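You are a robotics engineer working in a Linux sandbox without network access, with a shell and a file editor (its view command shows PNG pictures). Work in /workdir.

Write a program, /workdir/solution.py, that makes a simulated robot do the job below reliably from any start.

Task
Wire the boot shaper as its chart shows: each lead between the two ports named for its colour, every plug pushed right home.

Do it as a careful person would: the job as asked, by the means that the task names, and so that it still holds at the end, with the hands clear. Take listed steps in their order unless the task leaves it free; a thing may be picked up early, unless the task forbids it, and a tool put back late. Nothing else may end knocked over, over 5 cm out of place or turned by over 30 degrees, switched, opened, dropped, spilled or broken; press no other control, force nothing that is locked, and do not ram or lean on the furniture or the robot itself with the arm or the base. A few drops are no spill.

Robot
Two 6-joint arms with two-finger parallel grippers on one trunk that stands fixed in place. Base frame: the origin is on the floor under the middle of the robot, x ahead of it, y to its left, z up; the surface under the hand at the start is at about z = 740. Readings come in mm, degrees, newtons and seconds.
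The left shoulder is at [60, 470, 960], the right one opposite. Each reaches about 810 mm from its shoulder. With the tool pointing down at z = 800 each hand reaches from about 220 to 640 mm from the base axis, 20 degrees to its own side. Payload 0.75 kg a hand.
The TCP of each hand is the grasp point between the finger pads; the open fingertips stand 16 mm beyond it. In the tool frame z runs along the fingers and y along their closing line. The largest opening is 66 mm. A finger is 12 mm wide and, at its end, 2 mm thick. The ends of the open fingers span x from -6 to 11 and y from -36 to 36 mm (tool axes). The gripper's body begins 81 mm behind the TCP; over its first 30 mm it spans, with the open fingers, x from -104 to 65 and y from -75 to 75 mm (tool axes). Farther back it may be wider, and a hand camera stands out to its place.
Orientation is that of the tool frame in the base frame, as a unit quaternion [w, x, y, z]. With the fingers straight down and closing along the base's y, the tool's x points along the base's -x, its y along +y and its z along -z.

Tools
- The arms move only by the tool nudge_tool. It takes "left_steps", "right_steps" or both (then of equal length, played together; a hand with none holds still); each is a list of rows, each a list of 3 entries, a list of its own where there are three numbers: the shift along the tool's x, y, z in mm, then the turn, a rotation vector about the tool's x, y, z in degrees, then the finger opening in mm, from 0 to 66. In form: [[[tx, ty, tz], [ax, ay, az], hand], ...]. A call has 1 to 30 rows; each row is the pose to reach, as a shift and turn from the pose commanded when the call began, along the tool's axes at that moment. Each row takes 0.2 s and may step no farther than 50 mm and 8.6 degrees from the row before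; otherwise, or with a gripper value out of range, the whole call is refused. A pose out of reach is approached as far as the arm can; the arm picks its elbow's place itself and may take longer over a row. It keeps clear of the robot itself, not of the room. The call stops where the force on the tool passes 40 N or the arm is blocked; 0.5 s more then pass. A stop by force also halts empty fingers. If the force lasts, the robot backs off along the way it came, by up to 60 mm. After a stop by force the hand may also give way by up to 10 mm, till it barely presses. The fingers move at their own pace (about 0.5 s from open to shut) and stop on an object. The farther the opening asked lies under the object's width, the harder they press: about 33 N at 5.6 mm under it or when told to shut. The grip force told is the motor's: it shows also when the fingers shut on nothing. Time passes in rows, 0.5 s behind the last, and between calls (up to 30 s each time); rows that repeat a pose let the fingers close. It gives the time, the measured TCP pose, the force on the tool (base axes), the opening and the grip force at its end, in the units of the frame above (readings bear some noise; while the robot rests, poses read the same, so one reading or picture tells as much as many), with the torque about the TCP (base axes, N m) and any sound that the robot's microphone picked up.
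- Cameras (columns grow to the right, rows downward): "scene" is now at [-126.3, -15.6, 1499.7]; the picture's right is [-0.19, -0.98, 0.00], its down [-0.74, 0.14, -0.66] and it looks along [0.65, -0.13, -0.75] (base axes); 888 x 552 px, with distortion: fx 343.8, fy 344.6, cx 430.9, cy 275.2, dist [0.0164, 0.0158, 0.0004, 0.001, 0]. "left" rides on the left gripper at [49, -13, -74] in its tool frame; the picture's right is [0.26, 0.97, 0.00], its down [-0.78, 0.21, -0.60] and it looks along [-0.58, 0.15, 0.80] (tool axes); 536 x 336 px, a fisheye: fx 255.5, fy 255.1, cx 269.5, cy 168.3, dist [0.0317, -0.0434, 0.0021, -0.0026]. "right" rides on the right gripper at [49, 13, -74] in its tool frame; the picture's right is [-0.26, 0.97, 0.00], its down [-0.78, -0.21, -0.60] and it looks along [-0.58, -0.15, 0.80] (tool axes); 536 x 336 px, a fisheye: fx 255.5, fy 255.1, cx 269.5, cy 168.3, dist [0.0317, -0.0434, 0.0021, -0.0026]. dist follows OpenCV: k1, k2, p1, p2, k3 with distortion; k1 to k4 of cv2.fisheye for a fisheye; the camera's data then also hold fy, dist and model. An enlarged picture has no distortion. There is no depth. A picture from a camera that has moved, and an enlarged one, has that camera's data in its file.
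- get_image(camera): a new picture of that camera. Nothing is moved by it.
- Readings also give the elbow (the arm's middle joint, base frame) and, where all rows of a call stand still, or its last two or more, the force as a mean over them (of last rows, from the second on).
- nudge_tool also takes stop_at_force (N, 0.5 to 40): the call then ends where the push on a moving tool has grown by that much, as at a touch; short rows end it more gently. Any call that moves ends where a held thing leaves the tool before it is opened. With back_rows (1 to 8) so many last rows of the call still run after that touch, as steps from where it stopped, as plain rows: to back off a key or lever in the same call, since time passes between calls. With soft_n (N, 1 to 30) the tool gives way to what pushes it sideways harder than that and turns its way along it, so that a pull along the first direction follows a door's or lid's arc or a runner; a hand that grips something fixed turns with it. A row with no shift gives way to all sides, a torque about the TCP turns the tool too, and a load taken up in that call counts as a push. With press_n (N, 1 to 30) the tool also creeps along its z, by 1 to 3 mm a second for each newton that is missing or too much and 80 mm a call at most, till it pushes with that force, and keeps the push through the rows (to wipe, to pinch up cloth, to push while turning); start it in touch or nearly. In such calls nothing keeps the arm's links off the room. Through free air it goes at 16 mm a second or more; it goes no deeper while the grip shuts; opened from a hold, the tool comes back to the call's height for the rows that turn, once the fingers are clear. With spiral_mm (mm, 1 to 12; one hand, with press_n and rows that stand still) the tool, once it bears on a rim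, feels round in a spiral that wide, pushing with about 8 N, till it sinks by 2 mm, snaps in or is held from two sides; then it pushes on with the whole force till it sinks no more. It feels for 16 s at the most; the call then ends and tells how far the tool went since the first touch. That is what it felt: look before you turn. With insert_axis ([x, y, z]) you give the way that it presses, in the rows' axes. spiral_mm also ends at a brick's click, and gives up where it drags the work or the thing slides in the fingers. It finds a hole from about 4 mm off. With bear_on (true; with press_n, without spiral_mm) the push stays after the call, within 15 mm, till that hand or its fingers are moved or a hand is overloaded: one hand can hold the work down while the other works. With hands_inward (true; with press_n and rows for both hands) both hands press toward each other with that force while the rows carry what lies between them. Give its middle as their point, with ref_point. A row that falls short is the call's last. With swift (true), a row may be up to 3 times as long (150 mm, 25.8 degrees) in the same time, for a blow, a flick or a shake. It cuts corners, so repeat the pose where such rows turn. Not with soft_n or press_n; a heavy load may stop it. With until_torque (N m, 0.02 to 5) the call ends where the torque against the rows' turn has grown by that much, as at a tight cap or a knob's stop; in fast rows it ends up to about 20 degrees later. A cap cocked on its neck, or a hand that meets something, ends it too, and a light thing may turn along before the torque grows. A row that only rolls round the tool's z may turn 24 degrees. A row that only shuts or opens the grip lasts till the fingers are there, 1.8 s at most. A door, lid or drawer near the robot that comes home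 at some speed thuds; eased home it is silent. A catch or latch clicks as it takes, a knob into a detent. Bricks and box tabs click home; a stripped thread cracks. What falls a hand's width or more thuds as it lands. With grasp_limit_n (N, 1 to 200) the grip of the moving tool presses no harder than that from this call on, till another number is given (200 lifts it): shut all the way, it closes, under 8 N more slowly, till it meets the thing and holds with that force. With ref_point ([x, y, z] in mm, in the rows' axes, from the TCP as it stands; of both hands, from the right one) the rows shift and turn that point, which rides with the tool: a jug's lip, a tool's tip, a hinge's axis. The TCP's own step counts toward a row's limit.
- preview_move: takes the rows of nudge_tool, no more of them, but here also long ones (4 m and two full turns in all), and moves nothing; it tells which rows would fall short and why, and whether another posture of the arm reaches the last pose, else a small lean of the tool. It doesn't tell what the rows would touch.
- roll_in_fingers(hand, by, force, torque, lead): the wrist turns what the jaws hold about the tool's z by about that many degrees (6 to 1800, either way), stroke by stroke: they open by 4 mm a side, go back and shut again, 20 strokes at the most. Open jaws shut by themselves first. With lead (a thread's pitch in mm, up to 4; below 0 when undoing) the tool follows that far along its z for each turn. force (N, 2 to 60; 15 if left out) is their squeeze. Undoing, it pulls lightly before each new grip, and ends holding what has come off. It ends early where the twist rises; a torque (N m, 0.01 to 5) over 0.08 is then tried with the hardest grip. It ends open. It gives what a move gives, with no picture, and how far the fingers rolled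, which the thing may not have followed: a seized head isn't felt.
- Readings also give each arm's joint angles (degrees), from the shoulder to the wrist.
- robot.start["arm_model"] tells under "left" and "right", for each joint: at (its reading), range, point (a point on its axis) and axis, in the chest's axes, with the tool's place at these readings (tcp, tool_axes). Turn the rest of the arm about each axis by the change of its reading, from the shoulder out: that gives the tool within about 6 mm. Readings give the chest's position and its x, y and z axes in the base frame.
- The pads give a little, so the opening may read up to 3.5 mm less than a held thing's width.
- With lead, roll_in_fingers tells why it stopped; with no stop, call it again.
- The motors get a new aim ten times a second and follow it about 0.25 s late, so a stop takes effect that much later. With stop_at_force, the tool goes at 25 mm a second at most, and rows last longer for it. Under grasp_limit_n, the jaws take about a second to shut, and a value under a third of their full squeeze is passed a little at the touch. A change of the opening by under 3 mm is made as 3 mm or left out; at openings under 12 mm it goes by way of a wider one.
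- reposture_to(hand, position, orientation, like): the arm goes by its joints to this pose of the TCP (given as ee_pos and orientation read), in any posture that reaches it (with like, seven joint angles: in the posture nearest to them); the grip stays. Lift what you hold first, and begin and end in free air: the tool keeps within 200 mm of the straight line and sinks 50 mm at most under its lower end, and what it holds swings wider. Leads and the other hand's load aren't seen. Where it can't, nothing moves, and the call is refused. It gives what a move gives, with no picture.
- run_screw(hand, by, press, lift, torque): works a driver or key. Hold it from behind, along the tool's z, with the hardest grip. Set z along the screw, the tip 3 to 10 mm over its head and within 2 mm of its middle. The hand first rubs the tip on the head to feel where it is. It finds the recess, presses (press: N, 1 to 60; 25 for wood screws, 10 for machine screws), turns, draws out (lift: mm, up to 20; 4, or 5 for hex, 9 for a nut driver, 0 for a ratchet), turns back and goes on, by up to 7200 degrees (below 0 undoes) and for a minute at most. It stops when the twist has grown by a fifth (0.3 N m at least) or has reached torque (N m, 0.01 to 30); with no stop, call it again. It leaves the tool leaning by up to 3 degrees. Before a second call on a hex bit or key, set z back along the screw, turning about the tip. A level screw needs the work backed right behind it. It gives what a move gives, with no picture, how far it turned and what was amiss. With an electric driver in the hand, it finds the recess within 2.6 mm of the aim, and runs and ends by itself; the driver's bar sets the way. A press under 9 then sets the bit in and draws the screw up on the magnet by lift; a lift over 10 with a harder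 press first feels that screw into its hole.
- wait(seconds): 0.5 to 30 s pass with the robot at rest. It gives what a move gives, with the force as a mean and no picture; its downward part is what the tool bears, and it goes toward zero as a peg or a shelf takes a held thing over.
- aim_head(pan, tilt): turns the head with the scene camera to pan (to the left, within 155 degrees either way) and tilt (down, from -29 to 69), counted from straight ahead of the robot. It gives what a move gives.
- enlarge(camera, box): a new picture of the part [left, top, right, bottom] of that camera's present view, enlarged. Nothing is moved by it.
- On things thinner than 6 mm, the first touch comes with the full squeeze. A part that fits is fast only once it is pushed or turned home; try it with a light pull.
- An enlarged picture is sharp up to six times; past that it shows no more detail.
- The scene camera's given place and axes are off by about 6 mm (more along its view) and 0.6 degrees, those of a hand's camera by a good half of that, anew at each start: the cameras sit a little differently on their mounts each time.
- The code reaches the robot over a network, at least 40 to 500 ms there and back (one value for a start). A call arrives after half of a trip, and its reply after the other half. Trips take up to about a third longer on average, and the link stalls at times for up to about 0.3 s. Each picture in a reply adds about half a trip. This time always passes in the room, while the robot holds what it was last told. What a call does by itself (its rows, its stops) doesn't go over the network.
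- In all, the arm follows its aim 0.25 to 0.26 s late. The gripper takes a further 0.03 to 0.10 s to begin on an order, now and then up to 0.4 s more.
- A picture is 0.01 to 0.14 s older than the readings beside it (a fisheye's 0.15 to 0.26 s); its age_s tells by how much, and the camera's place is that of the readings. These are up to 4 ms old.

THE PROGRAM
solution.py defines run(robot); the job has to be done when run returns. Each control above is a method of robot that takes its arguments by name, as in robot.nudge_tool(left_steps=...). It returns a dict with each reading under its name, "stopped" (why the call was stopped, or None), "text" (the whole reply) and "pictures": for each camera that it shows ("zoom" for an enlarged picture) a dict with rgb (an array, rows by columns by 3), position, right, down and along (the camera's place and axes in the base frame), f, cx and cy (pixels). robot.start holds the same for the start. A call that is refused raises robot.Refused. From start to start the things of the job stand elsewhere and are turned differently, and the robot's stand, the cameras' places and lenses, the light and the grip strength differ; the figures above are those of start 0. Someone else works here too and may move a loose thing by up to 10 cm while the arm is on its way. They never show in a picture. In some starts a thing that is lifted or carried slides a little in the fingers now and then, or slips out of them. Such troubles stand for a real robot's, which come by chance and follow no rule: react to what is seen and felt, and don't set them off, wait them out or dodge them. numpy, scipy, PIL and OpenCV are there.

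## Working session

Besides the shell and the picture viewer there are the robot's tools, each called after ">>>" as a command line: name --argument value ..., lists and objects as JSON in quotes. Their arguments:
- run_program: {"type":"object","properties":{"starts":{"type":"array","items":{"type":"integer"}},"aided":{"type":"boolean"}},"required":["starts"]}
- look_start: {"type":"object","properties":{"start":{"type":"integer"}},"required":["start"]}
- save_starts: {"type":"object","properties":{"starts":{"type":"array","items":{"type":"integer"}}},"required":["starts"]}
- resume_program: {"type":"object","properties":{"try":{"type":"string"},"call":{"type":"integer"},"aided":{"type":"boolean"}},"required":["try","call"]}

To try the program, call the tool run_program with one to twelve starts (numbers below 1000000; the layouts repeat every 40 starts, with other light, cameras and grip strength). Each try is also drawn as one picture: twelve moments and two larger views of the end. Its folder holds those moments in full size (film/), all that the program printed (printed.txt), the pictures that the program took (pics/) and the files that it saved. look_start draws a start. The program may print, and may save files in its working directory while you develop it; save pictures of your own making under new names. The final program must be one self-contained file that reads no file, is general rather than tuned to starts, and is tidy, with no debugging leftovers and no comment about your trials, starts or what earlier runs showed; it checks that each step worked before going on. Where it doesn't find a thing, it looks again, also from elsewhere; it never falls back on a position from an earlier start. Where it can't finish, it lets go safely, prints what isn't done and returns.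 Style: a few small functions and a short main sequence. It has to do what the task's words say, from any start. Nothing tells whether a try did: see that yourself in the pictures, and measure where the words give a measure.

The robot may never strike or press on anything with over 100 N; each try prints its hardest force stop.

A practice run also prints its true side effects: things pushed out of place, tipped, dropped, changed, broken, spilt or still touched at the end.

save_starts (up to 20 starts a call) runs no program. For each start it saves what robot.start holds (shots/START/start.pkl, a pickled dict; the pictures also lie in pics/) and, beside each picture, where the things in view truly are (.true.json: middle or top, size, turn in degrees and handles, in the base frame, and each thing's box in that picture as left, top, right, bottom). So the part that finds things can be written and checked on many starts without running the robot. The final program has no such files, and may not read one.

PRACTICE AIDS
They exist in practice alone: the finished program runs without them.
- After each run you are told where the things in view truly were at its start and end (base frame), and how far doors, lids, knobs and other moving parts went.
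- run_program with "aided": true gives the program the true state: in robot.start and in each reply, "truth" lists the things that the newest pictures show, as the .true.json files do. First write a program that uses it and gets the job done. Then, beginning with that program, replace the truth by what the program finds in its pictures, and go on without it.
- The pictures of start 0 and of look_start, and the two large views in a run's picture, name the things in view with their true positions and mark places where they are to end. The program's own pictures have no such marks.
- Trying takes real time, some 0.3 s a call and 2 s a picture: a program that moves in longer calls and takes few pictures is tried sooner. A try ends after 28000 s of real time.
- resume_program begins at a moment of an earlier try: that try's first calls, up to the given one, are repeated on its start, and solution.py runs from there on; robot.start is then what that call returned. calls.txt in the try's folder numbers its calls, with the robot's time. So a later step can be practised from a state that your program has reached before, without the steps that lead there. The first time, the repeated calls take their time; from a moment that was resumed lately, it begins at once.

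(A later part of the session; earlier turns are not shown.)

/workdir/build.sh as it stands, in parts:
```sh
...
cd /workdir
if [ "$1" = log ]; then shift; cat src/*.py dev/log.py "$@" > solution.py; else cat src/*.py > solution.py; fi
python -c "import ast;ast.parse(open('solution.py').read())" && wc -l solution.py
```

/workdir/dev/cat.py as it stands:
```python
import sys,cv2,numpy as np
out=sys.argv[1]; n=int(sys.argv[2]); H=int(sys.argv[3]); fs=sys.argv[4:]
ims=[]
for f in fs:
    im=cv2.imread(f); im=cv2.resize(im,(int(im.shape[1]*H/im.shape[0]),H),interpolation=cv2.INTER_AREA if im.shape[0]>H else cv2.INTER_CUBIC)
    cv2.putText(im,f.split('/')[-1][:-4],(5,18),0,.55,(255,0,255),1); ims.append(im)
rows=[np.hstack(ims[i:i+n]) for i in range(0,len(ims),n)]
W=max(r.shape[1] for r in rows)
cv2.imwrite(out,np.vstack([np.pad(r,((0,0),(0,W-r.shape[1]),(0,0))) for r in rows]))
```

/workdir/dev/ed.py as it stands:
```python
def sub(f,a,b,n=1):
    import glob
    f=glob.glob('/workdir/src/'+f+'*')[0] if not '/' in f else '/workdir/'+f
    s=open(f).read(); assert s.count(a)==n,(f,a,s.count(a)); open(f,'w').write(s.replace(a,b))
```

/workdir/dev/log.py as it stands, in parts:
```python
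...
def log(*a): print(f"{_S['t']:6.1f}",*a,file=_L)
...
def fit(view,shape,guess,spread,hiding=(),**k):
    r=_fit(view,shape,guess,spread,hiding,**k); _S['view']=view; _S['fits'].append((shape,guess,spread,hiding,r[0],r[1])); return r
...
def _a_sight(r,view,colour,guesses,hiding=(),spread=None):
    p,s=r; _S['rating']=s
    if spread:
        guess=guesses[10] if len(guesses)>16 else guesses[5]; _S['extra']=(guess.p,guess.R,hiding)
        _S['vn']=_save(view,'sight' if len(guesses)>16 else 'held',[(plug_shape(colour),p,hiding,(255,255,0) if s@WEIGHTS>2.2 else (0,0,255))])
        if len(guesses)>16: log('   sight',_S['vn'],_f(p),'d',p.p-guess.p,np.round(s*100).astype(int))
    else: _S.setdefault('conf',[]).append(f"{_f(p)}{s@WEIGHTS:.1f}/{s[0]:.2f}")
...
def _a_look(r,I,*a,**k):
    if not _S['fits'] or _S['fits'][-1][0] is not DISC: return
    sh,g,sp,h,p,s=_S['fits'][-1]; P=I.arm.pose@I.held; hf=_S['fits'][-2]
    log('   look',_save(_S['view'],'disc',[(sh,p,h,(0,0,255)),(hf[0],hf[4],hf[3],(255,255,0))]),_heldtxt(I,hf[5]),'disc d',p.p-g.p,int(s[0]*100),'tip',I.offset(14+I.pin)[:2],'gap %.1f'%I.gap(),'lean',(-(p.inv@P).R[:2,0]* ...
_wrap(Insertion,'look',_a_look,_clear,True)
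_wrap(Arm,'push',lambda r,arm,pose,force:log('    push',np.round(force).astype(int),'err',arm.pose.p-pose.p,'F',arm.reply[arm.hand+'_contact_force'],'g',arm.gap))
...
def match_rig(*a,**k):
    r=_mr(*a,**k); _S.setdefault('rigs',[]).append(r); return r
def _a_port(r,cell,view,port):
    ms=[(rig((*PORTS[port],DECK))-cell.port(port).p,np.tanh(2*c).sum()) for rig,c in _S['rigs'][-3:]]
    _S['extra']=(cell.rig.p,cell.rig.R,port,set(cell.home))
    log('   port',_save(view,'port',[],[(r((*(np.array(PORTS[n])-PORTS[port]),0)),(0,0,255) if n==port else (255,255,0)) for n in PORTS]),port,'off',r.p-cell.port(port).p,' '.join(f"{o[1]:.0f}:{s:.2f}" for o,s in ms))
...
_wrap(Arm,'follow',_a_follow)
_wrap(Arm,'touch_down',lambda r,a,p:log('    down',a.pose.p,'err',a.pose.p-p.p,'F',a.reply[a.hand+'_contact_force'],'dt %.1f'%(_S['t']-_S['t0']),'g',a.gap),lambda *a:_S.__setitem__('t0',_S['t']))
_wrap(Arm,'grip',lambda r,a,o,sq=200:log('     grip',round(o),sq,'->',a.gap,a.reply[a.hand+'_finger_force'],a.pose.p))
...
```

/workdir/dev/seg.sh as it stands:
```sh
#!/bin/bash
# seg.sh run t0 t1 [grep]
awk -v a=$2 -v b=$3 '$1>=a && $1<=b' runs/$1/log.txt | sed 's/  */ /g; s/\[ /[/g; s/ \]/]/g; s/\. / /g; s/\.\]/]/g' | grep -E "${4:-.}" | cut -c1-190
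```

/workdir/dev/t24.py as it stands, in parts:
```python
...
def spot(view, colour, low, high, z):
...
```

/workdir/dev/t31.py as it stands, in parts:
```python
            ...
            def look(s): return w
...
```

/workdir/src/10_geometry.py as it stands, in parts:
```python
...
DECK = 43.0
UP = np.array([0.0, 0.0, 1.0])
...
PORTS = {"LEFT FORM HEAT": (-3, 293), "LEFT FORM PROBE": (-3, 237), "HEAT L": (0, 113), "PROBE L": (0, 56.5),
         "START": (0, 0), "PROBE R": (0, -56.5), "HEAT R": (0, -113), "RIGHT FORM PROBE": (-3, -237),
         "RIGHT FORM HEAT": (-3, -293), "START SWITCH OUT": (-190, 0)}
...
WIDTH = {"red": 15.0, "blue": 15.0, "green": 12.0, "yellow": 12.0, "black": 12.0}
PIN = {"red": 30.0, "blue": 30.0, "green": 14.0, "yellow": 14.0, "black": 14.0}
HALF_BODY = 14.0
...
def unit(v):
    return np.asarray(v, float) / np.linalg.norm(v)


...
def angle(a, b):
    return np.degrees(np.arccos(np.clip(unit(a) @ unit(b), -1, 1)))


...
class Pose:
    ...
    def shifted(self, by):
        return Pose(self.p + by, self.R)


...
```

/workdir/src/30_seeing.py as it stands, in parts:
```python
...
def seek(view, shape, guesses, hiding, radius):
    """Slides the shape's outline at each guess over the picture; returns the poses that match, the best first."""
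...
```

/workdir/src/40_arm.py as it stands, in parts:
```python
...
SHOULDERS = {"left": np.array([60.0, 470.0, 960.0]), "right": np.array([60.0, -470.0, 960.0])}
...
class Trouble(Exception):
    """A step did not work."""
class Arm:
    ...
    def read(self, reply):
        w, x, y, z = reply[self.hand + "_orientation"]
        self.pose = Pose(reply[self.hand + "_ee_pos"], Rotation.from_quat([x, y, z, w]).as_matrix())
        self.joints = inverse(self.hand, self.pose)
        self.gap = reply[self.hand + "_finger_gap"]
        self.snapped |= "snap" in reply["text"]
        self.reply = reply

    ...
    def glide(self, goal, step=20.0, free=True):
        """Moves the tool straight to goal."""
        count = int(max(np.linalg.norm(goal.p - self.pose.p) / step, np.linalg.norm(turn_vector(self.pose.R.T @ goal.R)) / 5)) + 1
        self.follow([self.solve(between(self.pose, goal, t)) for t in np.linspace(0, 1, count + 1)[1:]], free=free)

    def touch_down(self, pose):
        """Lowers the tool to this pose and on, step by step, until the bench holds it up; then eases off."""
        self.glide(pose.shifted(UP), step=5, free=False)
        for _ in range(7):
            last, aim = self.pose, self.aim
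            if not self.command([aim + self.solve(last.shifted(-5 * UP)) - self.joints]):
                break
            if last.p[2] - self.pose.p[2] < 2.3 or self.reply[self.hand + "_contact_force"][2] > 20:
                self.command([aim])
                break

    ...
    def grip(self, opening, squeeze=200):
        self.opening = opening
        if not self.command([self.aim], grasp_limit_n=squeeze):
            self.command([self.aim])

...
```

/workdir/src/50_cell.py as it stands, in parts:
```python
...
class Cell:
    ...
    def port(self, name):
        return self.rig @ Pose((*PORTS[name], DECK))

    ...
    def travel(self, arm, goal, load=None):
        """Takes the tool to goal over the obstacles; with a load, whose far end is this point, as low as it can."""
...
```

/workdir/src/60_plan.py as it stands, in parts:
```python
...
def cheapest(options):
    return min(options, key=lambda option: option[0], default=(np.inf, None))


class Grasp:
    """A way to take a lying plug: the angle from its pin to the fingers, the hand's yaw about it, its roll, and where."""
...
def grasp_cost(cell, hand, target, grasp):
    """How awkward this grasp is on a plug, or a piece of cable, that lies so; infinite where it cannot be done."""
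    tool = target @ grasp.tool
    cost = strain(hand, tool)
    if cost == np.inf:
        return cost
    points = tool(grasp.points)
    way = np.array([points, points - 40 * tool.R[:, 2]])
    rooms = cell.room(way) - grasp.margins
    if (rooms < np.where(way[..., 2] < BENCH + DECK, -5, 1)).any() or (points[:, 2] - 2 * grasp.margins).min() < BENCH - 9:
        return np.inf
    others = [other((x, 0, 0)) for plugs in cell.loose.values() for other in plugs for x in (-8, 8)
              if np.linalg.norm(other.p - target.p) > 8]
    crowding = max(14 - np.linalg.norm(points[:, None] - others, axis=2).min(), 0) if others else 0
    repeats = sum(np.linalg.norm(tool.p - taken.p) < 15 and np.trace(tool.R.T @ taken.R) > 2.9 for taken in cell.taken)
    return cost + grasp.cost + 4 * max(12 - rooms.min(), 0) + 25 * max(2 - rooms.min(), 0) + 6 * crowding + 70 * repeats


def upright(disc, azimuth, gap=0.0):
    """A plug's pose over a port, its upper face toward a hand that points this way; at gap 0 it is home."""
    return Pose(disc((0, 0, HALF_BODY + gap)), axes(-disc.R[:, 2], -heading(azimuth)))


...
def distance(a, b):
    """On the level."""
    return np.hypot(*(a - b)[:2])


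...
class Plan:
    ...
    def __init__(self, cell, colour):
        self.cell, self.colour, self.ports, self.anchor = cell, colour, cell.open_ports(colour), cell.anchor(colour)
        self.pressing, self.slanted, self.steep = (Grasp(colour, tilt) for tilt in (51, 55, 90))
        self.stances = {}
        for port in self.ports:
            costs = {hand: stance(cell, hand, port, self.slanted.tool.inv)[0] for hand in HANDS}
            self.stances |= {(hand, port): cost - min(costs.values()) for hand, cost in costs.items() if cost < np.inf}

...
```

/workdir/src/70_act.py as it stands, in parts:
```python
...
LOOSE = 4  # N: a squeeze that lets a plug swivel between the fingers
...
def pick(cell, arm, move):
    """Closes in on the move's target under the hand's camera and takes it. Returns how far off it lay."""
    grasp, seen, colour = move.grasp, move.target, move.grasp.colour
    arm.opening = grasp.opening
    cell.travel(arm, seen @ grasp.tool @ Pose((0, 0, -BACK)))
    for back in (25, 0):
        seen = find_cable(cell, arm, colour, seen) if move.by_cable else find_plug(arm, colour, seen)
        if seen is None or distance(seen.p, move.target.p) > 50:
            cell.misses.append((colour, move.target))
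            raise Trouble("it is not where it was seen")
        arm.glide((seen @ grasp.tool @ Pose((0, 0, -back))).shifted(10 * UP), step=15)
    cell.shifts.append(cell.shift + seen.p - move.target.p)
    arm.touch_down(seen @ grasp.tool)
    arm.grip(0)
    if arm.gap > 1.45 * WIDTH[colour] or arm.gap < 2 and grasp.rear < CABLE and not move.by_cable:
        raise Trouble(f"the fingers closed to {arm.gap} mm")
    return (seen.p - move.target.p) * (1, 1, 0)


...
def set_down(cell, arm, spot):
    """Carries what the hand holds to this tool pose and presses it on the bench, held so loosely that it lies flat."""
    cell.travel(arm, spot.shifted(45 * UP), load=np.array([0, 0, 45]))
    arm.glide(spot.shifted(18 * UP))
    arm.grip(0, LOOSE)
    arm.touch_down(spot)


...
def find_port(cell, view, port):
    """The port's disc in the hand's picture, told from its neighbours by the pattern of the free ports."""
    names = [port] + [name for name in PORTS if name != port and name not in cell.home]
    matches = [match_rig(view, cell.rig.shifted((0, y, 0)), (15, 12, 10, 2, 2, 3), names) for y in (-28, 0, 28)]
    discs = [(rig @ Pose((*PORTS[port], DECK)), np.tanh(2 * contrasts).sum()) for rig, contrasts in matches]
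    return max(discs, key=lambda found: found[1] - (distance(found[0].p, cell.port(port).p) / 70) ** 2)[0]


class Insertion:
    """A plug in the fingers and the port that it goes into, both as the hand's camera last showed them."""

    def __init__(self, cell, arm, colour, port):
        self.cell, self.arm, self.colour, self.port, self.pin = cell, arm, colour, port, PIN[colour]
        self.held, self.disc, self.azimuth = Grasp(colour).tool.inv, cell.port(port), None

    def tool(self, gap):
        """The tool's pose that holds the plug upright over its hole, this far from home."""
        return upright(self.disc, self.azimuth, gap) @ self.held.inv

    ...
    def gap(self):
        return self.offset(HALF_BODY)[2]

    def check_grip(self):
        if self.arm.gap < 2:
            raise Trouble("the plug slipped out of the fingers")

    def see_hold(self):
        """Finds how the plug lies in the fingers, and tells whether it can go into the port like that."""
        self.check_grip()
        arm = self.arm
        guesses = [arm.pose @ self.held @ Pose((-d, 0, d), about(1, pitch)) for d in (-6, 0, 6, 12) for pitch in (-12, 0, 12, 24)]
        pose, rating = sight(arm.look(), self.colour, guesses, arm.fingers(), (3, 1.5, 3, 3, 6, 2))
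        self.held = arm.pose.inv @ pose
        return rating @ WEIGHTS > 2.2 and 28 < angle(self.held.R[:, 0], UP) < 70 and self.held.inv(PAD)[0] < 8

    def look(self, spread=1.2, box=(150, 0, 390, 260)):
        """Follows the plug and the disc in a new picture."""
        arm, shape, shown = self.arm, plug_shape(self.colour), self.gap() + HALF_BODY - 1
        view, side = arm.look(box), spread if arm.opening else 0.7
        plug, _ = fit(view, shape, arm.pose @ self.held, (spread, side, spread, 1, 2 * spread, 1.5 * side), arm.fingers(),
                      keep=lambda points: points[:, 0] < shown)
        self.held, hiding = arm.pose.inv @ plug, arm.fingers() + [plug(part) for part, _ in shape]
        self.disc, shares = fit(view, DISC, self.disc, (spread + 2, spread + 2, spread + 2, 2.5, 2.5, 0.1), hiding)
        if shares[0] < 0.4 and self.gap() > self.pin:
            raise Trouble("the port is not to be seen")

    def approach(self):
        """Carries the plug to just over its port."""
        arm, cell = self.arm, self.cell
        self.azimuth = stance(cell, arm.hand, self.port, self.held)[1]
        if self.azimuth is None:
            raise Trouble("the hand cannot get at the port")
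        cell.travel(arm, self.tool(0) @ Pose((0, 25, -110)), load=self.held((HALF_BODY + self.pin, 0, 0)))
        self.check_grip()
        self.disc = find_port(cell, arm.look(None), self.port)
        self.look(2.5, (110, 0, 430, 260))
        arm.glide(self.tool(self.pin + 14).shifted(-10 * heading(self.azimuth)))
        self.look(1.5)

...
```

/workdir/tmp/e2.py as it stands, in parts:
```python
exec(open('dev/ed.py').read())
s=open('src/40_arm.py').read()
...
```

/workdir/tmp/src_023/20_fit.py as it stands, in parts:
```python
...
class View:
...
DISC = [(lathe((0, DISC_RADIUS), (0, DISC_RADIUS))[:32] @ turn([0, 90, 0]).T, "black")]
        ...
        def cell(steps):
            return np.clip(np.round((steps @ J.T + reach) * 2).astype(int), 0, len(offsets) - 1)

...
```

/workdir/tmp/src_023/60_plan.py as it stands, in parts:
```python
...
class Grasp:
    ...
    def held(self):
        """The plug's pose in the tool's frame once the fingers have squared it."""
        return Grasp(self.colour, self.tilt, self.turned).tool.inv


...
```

View /workdir/tmp/a.png

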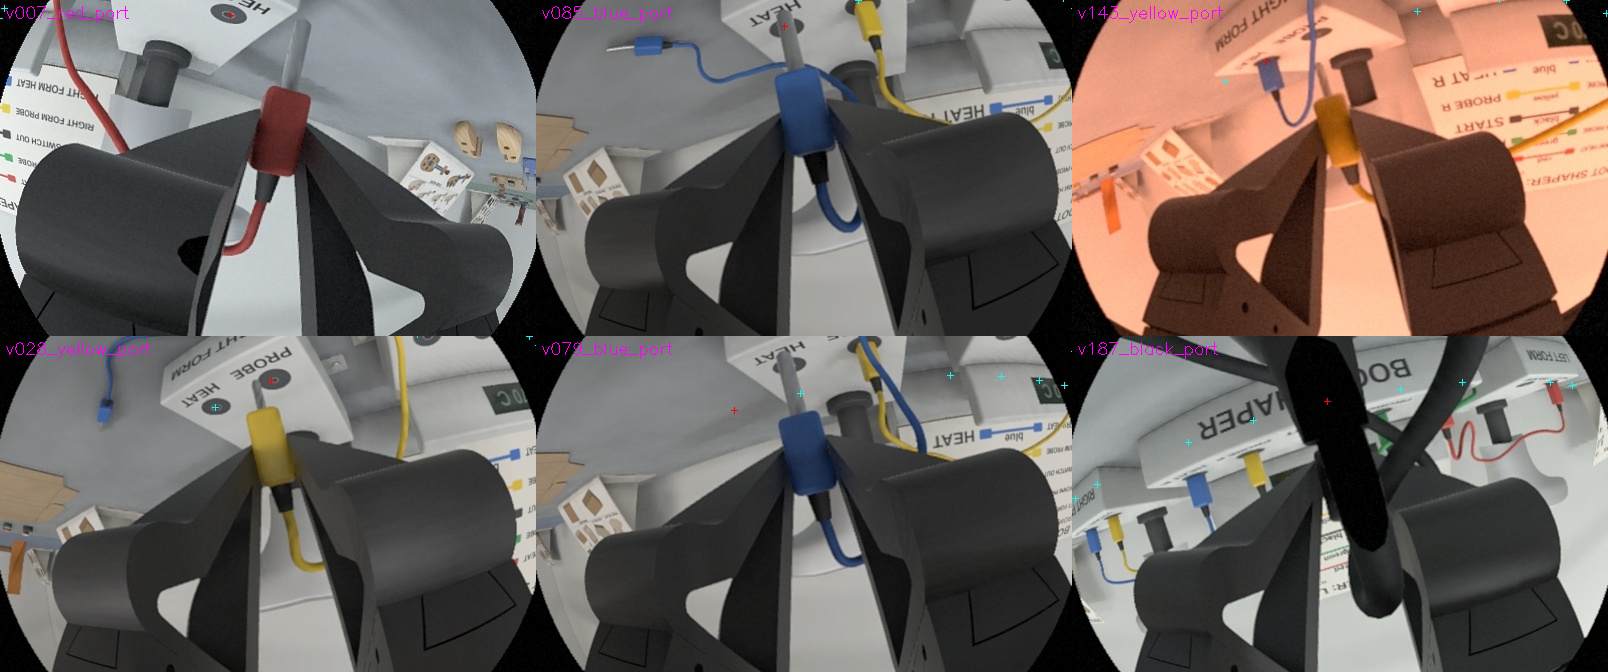

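```bash
cd /workdir && cp -r src tmp/src_025 && cat > tmp/e.py <<'EOF'
exec(open('dev/ed.py').read())
sub('70','''    """The port's disc in the hand's picture, told from its neighbours by the pattern of the free ports."""
    names = [port] + [name for name in PORTS if name != port and name not in cell.home]
    matches = [match_rig(view, cell.rig.shifted((0, y, 0)), (15, 12, 10, 2, 2, 3), names) for y in (-28, 0, 28)]
    discs = [(rig @ Pose((*PORTS[port], DECK)), np.tanh(2 * contrasts).sum()) for rig, contrasts in matches]
    return max(discs, key=lambda found: found[1] - (distance(found[0].p, cell.port(port).p) / 70) ** 2)[0]
''','''    """The port's disc in the hand's picture, told from its neighbours by the pattern of all ports; None if in doubt."""
    names, matches = sorted(PORTS, key=lambda name: name != port), []
    for y in range(-56, 57, 28):
        rig, contrasts = match_rig(view, cell.rig.shifted((0, y, 0)), (15, 12, 10, 2, 2, 3), names)
        disc = rig @ Pose((*PORTS[port], DECK))
        matches.append(((distance(disc.p, cell.port(port).p) / 45) ** 2 - np.tanh(2 * contrasts).sum(), disc, contrasts[0]))
    cost, disc, contrast = cheapest(matches)
    rival = cheapest(match for match in matches if distance(match[1].p, disc.p) > 35)[0]
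    return disc if contrast > 0.3 and rival > cost + 0.8 else None
''')
sub('70','''        cell.travel(arm, self.tool(0) @ Pose((0, 25, -110)), load=self.held((HALF_BODY + self.pin, 0, 0)))
        self.check_grip()
        self.disc = find_port(cell, arm.look(None), self.port)
        self.look(2.5, (110, 0, 430, 260))
''','''        outward = np.sign(PORTS[self.port][1]) or np.sign(SHOULDERS[arm.hand][1])
        lookout = upright(self.disc, self.azimuth) @ Grasp(self.colour, 44).tool @ Pose((22, 0, -110))
        for side in (35, -25, 70):
            cell.travel(arm, lookout @ Pose((0, side * outward, 0)), load=self.held((HALF_BODY + self.pin, 0, 0)))
            self.check_grip()
            if disc := find_port(cell, arm.look(None), self.port):
                break
        else:
            raise Trouble(f"{self.port} cannot be told from its neighbours")
        self.disc = disc
        self.look(2.5, (110, 0, 430, 260))
''')
sub('70','''        self.disc, shares = fit(view, DISC, self.disc, (spread + 2, spread + 2, spread + 2, 2.5, 2.5, 0.1), hiding)
        if shares[0] < 0.4 and self.gap() > self.pin:
            raise Trouble("the port is not to be seen")
''','''        self.disc, share = follow_disc(view, self.disc, spread + 2, hiding, self.gap() > self.pin)
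        if share < 0.4 and self.gap() > self.pin:
            raise Trouble("the port is not to be seen")
''')
sub('70','''class Insertion:''','''def follow_disc(view, guess, spread, hiding, afield):
    """The disc's pose and the share of its rim that is seen; where that is small, it may be looked for farther afield."""
    spread, ray = (spread, spread, spread, 2.5, 2.5, 0.1), unit(guess.p - view.pose.p)
    fits = [fit(view, DISC, guess, spread, hiding)]
    if afield and fits[0][1] < 0.65:
        starts = seek(view, DISC, [guess.shifted(depth * ray) for depth in (-14, 0, 14)], hiding, 55)
        fits += [fit(view, DISC, start, spread, hiding) for start in starts]
    pose, shares = max(fits, key=lambda found: found[1][0] - np.linalg.norm(found[0].p - guess.p) / 100)
    return pose, shares[0]


class Insertion:''')
sub('70','''    cell.travel(arm, spot.shifted(45 * UP), load=np.array([0, 0, 45]))
    arm.glide(spot.shifted(18 * UP))
    arm.grip(0, LOOSE)
    arm.touch_down(spot)
''','''    rise = spot.R[:, 2] / spot.R[2, 2]
    cell.travel(arm, spot.shifted(18 * rise + 27 * UP), load=np.array([0, 0, 45]))
    arm.glide(spot.shifted(18 * rise))
    arm.grip(0, LOOSE)
    arm.touch_down(spot, rise)
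''')
sub('40','''    def touch_down(self, pose):
        """Lowers the tool to this pose and on, step by step, until the bench holds it up; then eases off."""
        self.glide(pose.shifted(UP), step=5, free=False)''','''    def touch_down(self, pose, rise=UP):
        """Lowers the tool along this line to the pose and on, step by step, until the bench holds it up; then eases off."""
        self.glide(pose.shifted(rise), step=5, free=False)''')
sub('40','last.shifted(-5 * UP)','last.shifted(-5 * rise)')
sub('60','for tilt in (51, 55, 90))','for tilt in (45, 55, 90))')
sub('70','for pitch in (-12, 0, 12, 24)]','for pitch in range(-24, 25, 12)]')
sub('70','28 < angle(self.held.R[:, 0], UP) < 70','28 < angle(self.held.R[:, 0], UP) < 66')
sub('70','arm.gap > 1.45 * WIDTH[colour]','arm.gap > 1.38 * WIDTH[colour]')
sub('60','''    others = [other((x, 0, 0)) for plugs in cell.loose.values() for other in plugs for x in (-8, 8)
              if np.linalg.norm(other.p - target.p) > 8]''','''    others = [other((x, 0, 0)) for colour, plugs in cell.loose.items() for other in plugs for x in range(-20, 11 + int(PIN[colour]), 10)
              if np.linalg.norm(other.p - target.p) > 8]''')
sub('dev/log.py','''    ms=[(rig((*PORTS[port],DECK))-cell.port(port).p,np.tanh(2*c).sum()) for rig,c in _S['rigs'][-3:]]
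''','''    ms=[(rig((*PORTS[port],DECK))-cell.port(port).p,np.tanh(2*c).sum()) for rig,c in _S['rigs'][-5:]]
    if r is None: log('   DOUBT'); r=cell.port(port)
''')
sub('dev/log.py','''    if not _S['fits'] or _S['fits'][-1][0] is not DISC: return
    sh,g,sp,h,p,s=_S['fits'][-1]; P=I.arm.pose@I.held; hf=_S['fits'][-2]
''','''    if not _S['fits'] or _S['fits'][-1][0] is not DISC: return
    sh,g,sp,h,p,s=next(f for f in _S['fits'] if f[4] is I.disc); g=_S['fits'][1][1]; P=I.arm.pose@I.held; hf=_S['fits'][0]
    if len(_S['fits'])>2: log('   SEEK',[int(f[5][0]*100) for f in _S['fits'][1:]])
''')
sub('dev/log.py',"lambda r,a,p:log('    down'","lambda r,a,p,*x:log('    down'")
sub('dev/log.py',"guess=guesses[10] if len(guesses)>16 else guesses[5]","guess=guesses[10] if len(guesses)>20 else guesses[7]")
sub('dev/log.py',"len(guesses)>16","len(guesses)>20",2)
EOF
python tmp/e.py; dev/seg.sh 025_start9 690 775 | cut -c1-170 | head -60
```

```text
 693.1 grip 0 4 -> 12.1 5.7 [387.9 79.8 775]
 701.0 down [385 78.7 747.2] err [-0.7 -1.5 -9] F [-8.4, 6.1, 8.1] dt 7.9 g 12.2
 702.4 grip 0 200 -> 11.2 24.8 [385.1 78.3 747.4]
 704.1 held v098 True pad [-6.9 1.6 0.6] tilt 66 rot [3 -11 0] [100 100 99] gap 11.2
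 713.9 port v099 LEFT FORM PROBE off [13.9 -23.6 5.3] -24:1.21 -21:1.10 40:1.44
 713.9 look v100 pad [-6.5 1.5 -0.3] tilt 68 rot [3 -13 0] [96 67 100] disc d [-10.8 0.9 2.7] 94 tip [-101.9 42.9] gap 48.9 lean [5 -1] tz []
 717.6 look v101 pad [-6.6 0.7 -0.3] tilt 67 rot [3 -12 0] [100 100 100] disc d [1.8 -1.2 0.6] 20 tip [-13.4 1.2] gap 25.3 lean [-3 0] tz [(821, 1)]
 717.6 RECOVER Trouble('the port is not to be seen')
 729.7 grip 0 4 -> 12.1 5.9 [392.5 70.2 772.4]
 737.1 down [392.9 67.9 747.2] err [1.6 -0.6 -9] F [-9.3, 7.6, 7.4] dt 7.4 g 12.1
 738.6 grip 25 200 -> 25.2 0.1 [394.2 67.7 747.4]
 740.8 TROUBLE Trouble('the port is not to be seen')
 748.3 SURVEY v102 green (388,69,746 y-150 p0) | true [381, 76, 746]t90 [532, 6, 798]t0
 748.3 conf (389,69,744 y-150 p0)3.8/1.00 (380,67,758 y-144 p-40)3.4/0.94 (389,68,744 y12 p0)1.9/0.57 (384,69,760 y18 p-40)1.7/0.86
 748.3 PLAN left (388,69,746 y-150 p0) t55/0 c49 -> LEFT FORM PROBE
 757.0 sight v103 (369,81,739 y-153 p-9) d [-19.2 11.5 -7.1] [100 97 98]
 760.4 sight v104 (368,76,739 y-154 p-7) d [-0.6 -4.8 -0] [100 99 98]
 767.3 down [373.9 83.5 754] err [-0.4 -1.2 2.5] F [-10.6, 9.5, 10.0] dt 4.3 g 35.9
 768.9 grip 0 200 -> 12.8 25.4 [375.4 82.2 755.1]
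 770.6 held v105 True pad [-6.4 1.2 9.2] tilt 49 rot [-3 6 -3] [100 100 99] gap 11.6
```

```bash
cd /workdir && dev/seg.sh 025_start9 770 900 | cut -c1-170 | head -48
```

```text
 770.6 held v105 True pad [-6.4 1.2 9.2] tilt 49 rot [-3 6 -3] [100 100 99] gap 11.6
 778.6 port v106 LEFT FORM PROBE off [32.9 -20 -11.9] -20:1.84 -16:1.20 42:1.91
 778.6 look v107 pad [-4.9 1.1 9.6] tilt 54 rot [-3 1 -2] [100 90 100] disc d [-8.1 1.7 4.1] 74 tip [-98.1 46.8] gap 97.6 lean [13 2] tz []
 782.4 look v108 pad [-4 0.8 10] tilt 57 rot [-3 -2 -2] [100 97 100] disc d [-4 7.1 4.1] 58 tip [-8.2 -8.3] gap 28.7 lean [4 1] tz [(811, 5)]
 784.8 move 4 [537.4 155.9 828.7] err [1 -8.2 10] rot [-0.8 -1.5 -0.8] sag [0.3 -0.5 -0.1 -0.5 0 0.1] 
 784.8 look v109 pad [-3.2 0.7 9.2] tilt 63 rot [-2 -8 -1] [100 96 90] disc d [-2.3 -1.5 2.3] 57 tip [1.2 -8.7] gap 24.3 lean [4 1] tz [(811, 2)]
 787.1 move 3 [534.1 154.6 827.2] err [-0.4 -8.8 7.4] rot [-0.6 -0.9 -1.1] sag [0.7 -0.2 0.2 -1 0 0.2] 
 787.1 look v110 pad [-2.8 0.8 8.6] tilt 65 rot [-2 -10 0] [100 94 98] disc d [-2.9 -0.3 4.3] 61 tip [1.3 -10.1] gap 20.1 lean [-1 2] tz [(811, 7)]
 789.2 look v111 pad [-2.4 0.6 8.3] tilt 65 rot [-1 -10 2] [85 88 98] disc d [-4.5 -2.3 1.6] 65 tip [4.1 -2.9] gap 18.0 lean [-2 2] tz [(810, 10)]
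 791.0 look v112 pad [-1.8 0.5 8.5] tilt 63 rot [0 -8 3] [97 77 100] disc d [-4.7 -0.5 1.2] 69 tip [6.5 0.2] gap 16.6 lean [-3 1] tz [(810, 15)]
 796.7 push [0 0 -6] err [-3.5 0.7 -8.4] F [-2.3, -3.0, 3.2] g 11.4
 796.7 look v113 pad [-0.7 1.8 5.8] tilt 57 rot [-1 -2 5] [0 0 74] disc d [-2.2 1.7 3.8] 95 tip [-2.2 -0] gap -4.7 lean [-7 1] tz [(799, 59)]
 796.7 ENTERED True az 5 q [-49 45 98 104 51 -138]
 800.5 push [1 0 -12] err [0.6 0.9 1.6] F [-2.3, -2.9, 9.0] g 11.4
 800.5 look v114 pad [0.4 1.6 6.6] tilt 56 rot [-1 -1 5] [40 0 79] disc d [-1.8 -0.5 -0.3] 93 tip [1.7 1.1] gap -3.3 lean [-8 1] tz [(799, 59)]
 804.5 push [1 0 -20] err [0.5 0.9 3] F [-4.9, 0.5, 9.8] g 11.4
 804.5 look v115 pad [0.6 1.8 7.4] tilt 55 rot [-1 0 6] [0 0 76] disc d [-1.9 -0 0.2] 92 tip [4.9 0.7] gap -3.1 lean [-9 2] tz [(799, 59)]
 807.0 ! stopped in row 7 (left hand): F passed its limit at 40 N 
 807.0 push [1 0 -25] err [0.5 0.8 3.8] F [-2.3, 0.5, 1.8] g 11.2
 807.0 look v116 pad [0.9 1.4 8.8] tilt 55 rot [-1 0 7] [20 0 90] disc d [-1.4 -0.2 -0.1] 90 tip [7.8 0.3] gap -2.6 lean [-10 3] tz [(799, 59)]
 809.8 ! stopped in row 8 (left hand): F passed its limit at 40 N 
 809.8 push [2 0 -29] err [0.6 0.9 4.4] F [-2.1, -0.6, 2.7] g 11.2
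 809.8 look v117 pad [0.2 1.1 9.6] tilt 53 rot [-1 2 8] [17 0 88] disc d [-1.9 -0.6 0] 96 tip [11.5 0] gap -2.9 lean [-11 4] tz [(799, 59)]
 812.4 ! stopped in row 7 (left hand): F passed its limit at 40 N 
 812.4 push [2 0 -32] err [0.8 0.8 4.8] F [-0.8, 0.2, 1.4] g 11.2
 812.4 look v118 pad [0.4 1 10.5] tilt 53 rot [-1 3 8] [25 0 84] disc d [-1.9 -0.7 -0] 96 tip [14.8 -0.1] gap -2.3 lean [-12 5] tz [(799, 59)]
 815.0 ! stopped in row 7 (left hand): F passed its limit at 41 N 
 815.0 push [7 0 -32] err [1.1 0.7 4.8] F [-1.6, 1.0, 2.5] g 11.2
 815.0 look v119 pad [0.4 0.9 10.6] tilt 52 rot [-1 4 9] [12 0 89] disc d [-2 -0.3 -0.1] 96 tip [17.6 -0] gap -2.1 lean [-13 5] tz [(799, 59)]
 817.8 ! stopped in row 8 (left hand): F passed its limit at 40 N 
 817.8 push [-3 0 -32] err [1.2 0.7 4.8] F [-2.6, 0.6, 2.3] g 11.2
 817.8 look v120 pad [0.5 0.9 11.4] tilt 52 rot [-1 3 9] [11 0 89] disc d [-1.8 -0.5 -0.1] 95 tip [20 0.2] gap -2.1 lean [-13 5] tz [(799, 59)]
 819.7 NECK
 821.2 grip 24 200 -> 24.3 0.1 [525.2 164.7 807.6]
 823.8 move 7 [520.5 167.9 831.9] err [-1.7 7.9 -8.4] rot [0.1 1.3 1] sag [0.2 -0.3 -0.2 -0.3 0.1 0.4] 
 823.8 look v121 pad [-15.9 -8 -0.3] tilt 50 rot [0 5 2] [18 0 53] disc d [0.5 5.3 0.9] 100 tip [-2.5 -0] gap 0.6 lean [0 -6] tz [(791, 90)]
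 826.0 look v122 pad [-25.5 -4.1 0.5] tilt 52 rot [-1 3 2] [17 0 34] disc d [0.6 -0.2 0.5] 100 tip [-3.1 -1.2] gap -1.4 lean [1 -7] tz [(791, 90)]
 827.9 look v123 pad [-28.2 -0.8 3] tilt 54 rot [-1 1 4] [19 0 34] disc d [0.1 -0.3 0.1] 100 tip [-1.9 -3.2] gap -2.3 lean [2 -5] tz [(791, 90)]
 829.8 look v124 pad [-28.5 1.2 1] tilt 54 rot [-1 1 7] [19 0 33] disc d [0.1 0.5 -0.4] 100 tip [-1 -5.5] gap -2.9 lean [2 -2] tz [(791, 90)]
 831.8 grip 0 200 -> 0.0 18.6 [524.3 156.5 839.9]
 831.8 look v125 pad [-27.5 1.4 1.4] tilt 56 rot [-1 0 7] [21 0 17] disc d [-0.4 -0 0.3] 100 tip [-1.4 -5.5] gap -2.7 lean [4 -1] tz [(791, 90)]
 835.5 push [1 0 -12] err [-3 4.2 -14.2] F [1.6, -1.9, -8.1] g 0.0
 835.5 look v126 pad [-27.5 1.3 1.5] tilt 56 rot [-1 0 7] [0 0 41] disc d [-0.5 -0.3 -0.4] 100 tip [-5.1 0.2] gap -18.2 lean [4 -2] tz [(791, 90)]
 839.7 push [1 0 -20] err [-3.5 3.6 -9.4] F [-3.4, 2.9, -4.2] g 0.0
 839.7 look v127 pad [-27.6 1 2.1] tilt 56 rot [-1 -1 7] [0 0 38] disc d [-0.8 -0.4 -0.2] 100 tip [-4.2 -0.5] gap -30.4 lean [5 -2] tz [(791, 90)]
 842.3 ! stopped in row 7 (left hand): F passed its limit at 49 N 
 842.3 push [1 0 -25] err [-4.4 4 0.9] F [-3.0, 1.7, 4.7] g 0.0
 842.3 look v128 pad [-27.6 1 2.1] tilt 56 rot [-1 -1 7] [0 0 0] disc d [0.2 -0.2 -0.3] 100 tip [-4.7 -0.3] gap -32.7 lean [5 -2] tz [(791, 90)]
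```

```bash
cd /workdir && R=runs/025_start9; python dev/cat.py tmp/a.png 6 300 $R/v099*.jpg $R/v100*.jpg $R/v101*.jpg $R/v106*.jpg $R/v107*.jpg $R/v108*.jpg $R/v109*.jpg $R/v110*.jpg $R/v111*.jpg $R/v112*.jpg $R/v113*.jpg $R/v114*.jpg; dev/seg.sh 025_start5 690 790 "PLAN|held|port|look|push|NECK|ENT|RECO" | cut -c1-150 | head -24
```

```text
 697.4 PLAN left (436,25,746 y-126 p0) t55/0 c26 -> LEFT FORM PROBE
 720.5 held v103 True pad [-3.9 -2 -7.4] tilt 45 rot [0 10 0] [99 100 97] gap 11.2
 728.0 port v104 LEFT FORM PROBE off [3.9 0.1 3.3] -6:0.97 0:0.97 2:0.97
 728.0 look v105 pad [-5.1 -0.2 -5.6] tilt 46 rot [0 9 0] [100 100 100] disc d [0.6 -2.2 0.2] 100 tip [-84.4 1.6] gap 77.6 lean [0 2] tz []
 731.1 look v106 pad [-5.2 -0.3 -5.9] tilt 46 rot [-1 9 0] [100 100 94] disc d [-2.2 -2 0.9] 100 tip [-10.2 -0.8] gap 24.4 lean [1 0] tz [(821, 1)]
 732.9 look v107 pad [-4.7 -0.1 -6.3] tilt 43 rot [-1 12 0] [100 94 89] disc d [-0.1 -0.1 0.2] 100 tip [2.4 0.5] gap 16.7 lean [-3 -1] tz [(814, 1)]
 734.4 look v108 pad [-4.8 -0.3 -6.7] tilt 42 rot [-1 13 0] [100 84 91] disc d [-0.4 0.1 -0.5] 100 tip [-0.7 -0] gap 17.6 lean [-1 -1] tz [(815, 4)]
 739.5 push [0 0 -6] err [0.9 0.3 0.2] F [1.5, -1.4, -0.6] g 11.1
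 739.5 look v109 pad [-4.1 -0 -7.7] tilt 38 rot [-1 17 0] [100 90 96] disc d [-0.6 -0.1 -0.4] 100 tip [2.2 1] gap 6.9 lean [-3 -1] tz [(804, 5)]
 739.5 ENTERED True az 20 q [-26 28 110 75 30 -109]
 742.8 push [0 0 -12] err [1.1 -0.1 3.3] F [-4.2, 0.8, 2.9] g 11.1
 742.8 look v110 pad [-3.4 0 -8.2] tilt 38 rot [-1 17 -1] [100 100 97] disc d [0.2 -0 0] 100 tip [2.9 1.3] gap 6.7 lean [-4 -2] tz [(804, 6)]
 746.5 push [0 0 -20] err [0.5 -0.1 -3.5] F [2.0, -2.1, -4.2] g 11.1
 746.5 look v111 pad [0.5 -0.3 -8.4] tilt 37 rot [-2 18 -1] [46 0 36] disc d [0.1 -0.3 -0] 91 tip [1.8 1] gap 2.0 lean [-4 -2] tz [(804, 5)]
 750.4 push [0 1 -25] err [0.2 -0.6 -0.1] F [-2.6, -2.6, 0.9] g 11.3
 750.4 look v112 pad [1.8 -0.5 -7.6] tilt 37 rot [-2 18 -1] [21 0 23] disc d [0 -0.1 -0] 86 tip [2.4 0.8] gap -0.5 lean [-4 -2] tz [(804, 5)]
 752.5 push [0 1 -29] err [0.4 -0.7 3.7] F [-3.5, 1.3, 3.3] g 11.3
 752.5 look v113 pad [3 -1.3 -7.6] tilt 37 rot [-2 18 -3] [13 0 36] disc d [-0.1 0 0.2] 91 tip [3 0.3] gap -0.1 lean [-4 -3] tz [(804, 5)]
 754.0 NECK
 757.4 look v114 pad [-27.5 0.1 -5.3] tilt 36 rot [-1 20 -6] [97 0 75] disc d [-0.9 1.6 -0.9] 97 tip [0.2 0.8] gap 8.2 lean [-1 -4] tz [(804, 4)]
 759.1 look v115 pad [-29.3 1.4 -4.2] tilt 33 rot [-1 22 -6] [98 0 78] disc d [-0.2 0.2 0] 95 tip [0.2 0.6] gap 9.1 lean [-3 -4] tz [(804, 3)]
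 760.8 look v116 pad [-28.6 -0 0.6] tilt 36 rot [0 19 -6] [95 59 85] disc d [-0.2 0.1 -0.4] 96 tip [-0.7 0.4] gap 8.9 lean [0 -3] tz [(804, 3)]
 762.2 look v117 pad [-27.5 0.4 0.7] tilt 37 rot [1 19 -6] [97 80 82] disc d [0.3 -0 0.2] 96 tip [-0.6 0.2] gap 8.7 lean [0 -3] tz [(804, 4)]
 764.0 look v118 pad [-27.5 -0.8 -1.5] tilt 33 rot [1 22 -6] [99 92 70] disc d [-0 -0.1 0] 100 tip [1.1 0.7] gap 8.3 lean [-3 -4] tz [(804, 5)]
```

View /workdir/tmp/a.png

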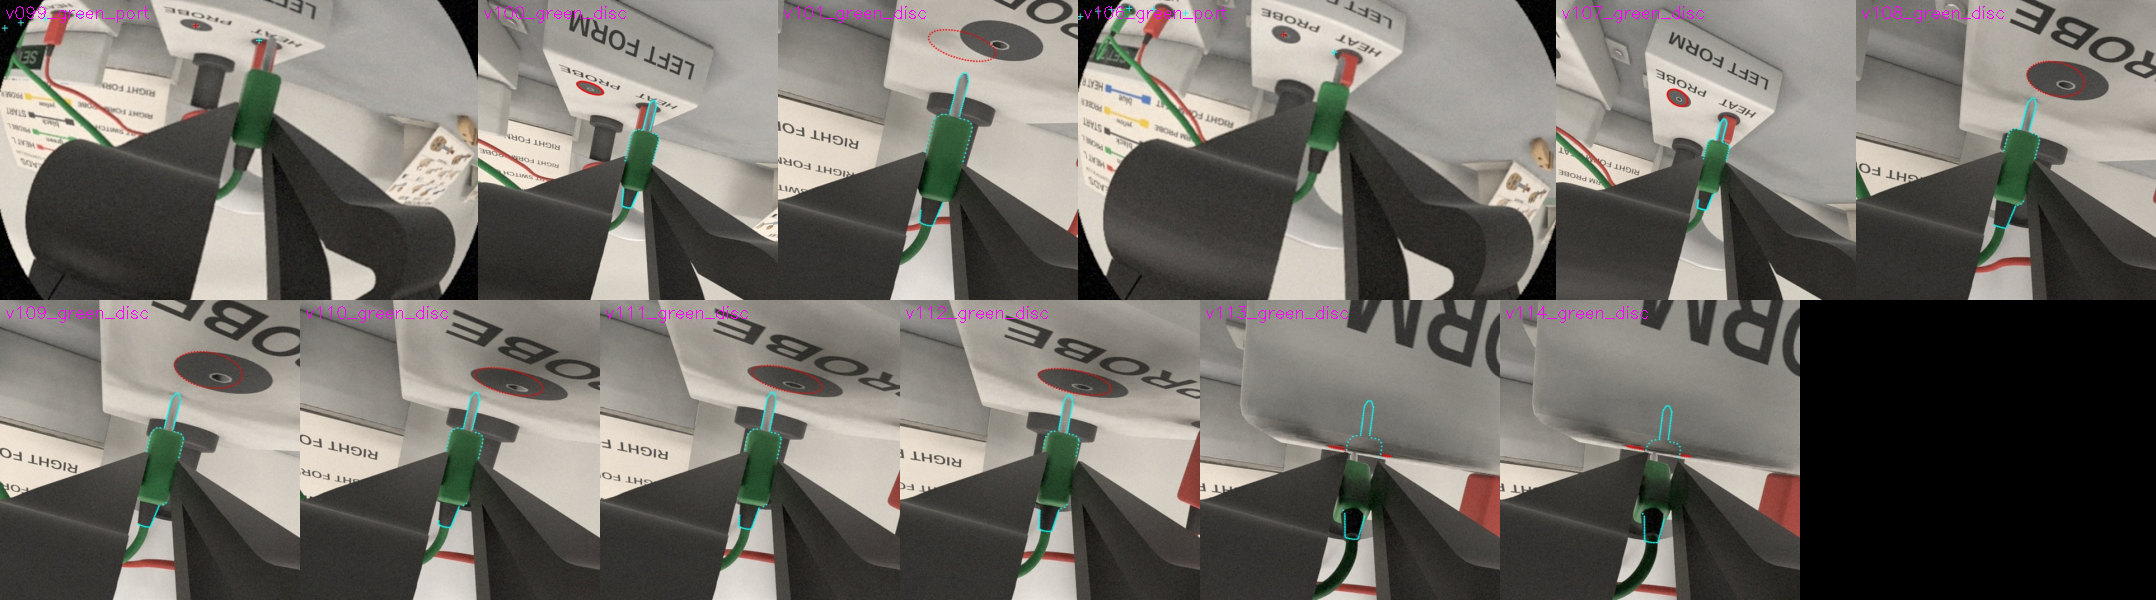

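```bash
cd /workdir && dev/seg.sh 025_start5 764 800 "look|push|NECK|ENT|RECO|grip|!" | cut -c1-150 | head -16; echo; dev/seg.sh 025_start18 1150 1200 "PLAN|held|port|look|push|NECK|ENT|RECO" | cut -c1-150 | head -12;  R=runs/025_start5; python dev/cat.py tmp/a.png 6 300 $R/v109*.jpg $R/v111*.jpg $R/v113*.jpg $R/v118*.jpg $R/v120*.jpg $R/v122*.jpg
```

```text
 764.0 grip 0 200 -> 4.3 29.7 [529.5 333 844.9]
 764.0 look v118 pad [-27.5 -0.8 -1.5] tilt 33 rot [1 22 -6] [99 92 70] disc d [-0 -0.1 0] 100 tip [1.1 0.7] gap 8.3 lean [-3 -4] tz [(804, 5)]
 767.0 push [0 0 -12] err [1.8 0.5 4.5] F [-2.2, -0.4, 3.2] g 4.2
 767.0 look v119 pad [-27.3 -1 -1.8] tilt 35 rot [1 20 -6] [99 67 88] disc d [-0 -0.3 -0] 100 tip [1.6 1] gap 7.6 lean [-2 -3] tz [(804, 7)]
 770.7 push [0 1 -20] err [2 0.6 5.4] F [-3.1, 1.3, 4.4] g 4.3
 770.7 look v120 pad [-26.8 -0.8 -1.5] tilt 36 rot [1 20 -6] [100 25 71] disc d [0.1 0.3 0.1] 100 tip [1.5 0.9] gap 7.5 lean [-1 -3] tz [(804, 7)]
 774.4 push [0 1 -25] err [1.4 0.8 2.6] F [-7.1, 3.6, 4.9] g 5.5
 774.4 look v121 pad [-23.2 -0.7 -0.3] tilt 36 rot [1 20 -5] [100 0 94] disc d [-0 -0.4 -0.1] 100 tip [1.6 1] gap 7.2 lean [-1 -3] tz [(804, 7)]
 776.5 ! stopped in row 7 (left hand): F passed its limit at 40 N 
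 776.5 push [0 1 -29] err [1.8 0.8 6.6] F [-5.9, 1.1, 2.6] g 5.7
 776.5 look v122 pad [-22.1 -0.4 0.4] tilt 39 rot [2 16 -5] [100 33 47] disc d [0 0.4 -0] 100 tip [-0.1 0.4] gap 8.1 lean [2 -2] tz [(804, 7)]
 778.6 ! stopped in row 6 (left hand): F passed its limit at 40 N 
 778.6 push [0 1 -32] err [1.5 0.9 8.2] F [-5.9, 1.9, 1.3] g 5.7
 778.6 look v123 pad [-22 -0.6 0.4] tilt 39 rot [2 16 -5] [100 72 53] disc d [-0.2 -0.3 0.1] 100 tip [-0.3 0.3] gap 8.1 lean [2 -1] tz [(804, 7)]
 780.6 ! stopped in row 6 (left hand): F passed its limit at 42 N 
 780.6 push [5 1 -32] err [1.9 1 8] F [-3.2, 0.1, 2.4] g 5.7

1154.4 port v162 RIGHT FORM PROBE off [-2.6 -6 12.2] -9:0.94 -6:0.95 2:0.89
1154.4 look v163 pad [-1.1 -0.9 -0.2] tilt 69 rot [-2 -14 -1] [100 99 100] disc d [-0.7 2.4 1.3] 95 tip [-97.3 30.2] gap 39.6 lean [9 0] tz []
1157.3 look v164 pad [-1.2 -0.6 -0.3] tilt 68 rot [-2 -13 -1] [100 94 100] disc d [-0.3 -1 0.8] 70 tip [-10 1.6] gap 26.1 lean [-2 2] tz [(837, 11)]
1159.3 look v165 pad [-0.8 -1 -0.5] tilt 69 rot [-3 -14 -1] [95 94 100] disc d [-5.1 -0.9 -1.5] 70 tip [3.4 0.5] gap 17.3 lean [0 -1] tz [(828, 8)]
1160.8 look v166 pad [-1.4 -0.6 -0.3] tilt 69 rot [-3 -14 -1] [100 94 100] disc d [-3.6 0.5 -0.4] 70 tip [4.6 -0.5] gap 17.6 lean [0 0] tz [(828, 9)]
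1162.5 look v167 pad [-0.7 -0.8 -0.5] tilt 69 rot [-3 -14 -1] [100 94 100] disc d [-3.2 -0.6 -0.1] 67 tip [2.5 0.1] gap 16.5 lean [1 0] tz [(827, 9)]
1164.2 look v168 pad [-1.2 -0.5 -0.5] tilt 69 rot [-3 -14 -1] [100 94 100] disc d [-3.6 1.6 -1.1] 70 tip [4.6 0.5] gap 18.4 lean [-1 0] tz [(828, 10)]
1169.4 push [0 0 -6] err [-1 -2.5 -3] F [-3.0, -5.3, -1.3] g 11.3
1169.4 look v169 pad [-1 -0.8 -0.1] tilt 68 rot [-3 -13 -1] [100 100 100] disc d [-1.8 1.7 -7.7] 55 tip [1.8 -4.9] gap 10.4 lean [3 0] tz [(812, 10)]
1172.8 push [0 0 -14] err [-0.9 -1.6 -3.5] F [0.1, -1.5, -2.9] g 11.3
1172.8 look v170 pad [-1.1 -0.7 -0.7] tilt 69 rot [-3 -14 -1] [100 100 100] disc d [-2.9 1.6 0.4] 51 tip [3.3 -5.1] gap 8.8 lean [7 -2] tz [(811, 10)]
1172.8 ENTERED True az 0 q [49 42 110 -117 59 153]
```

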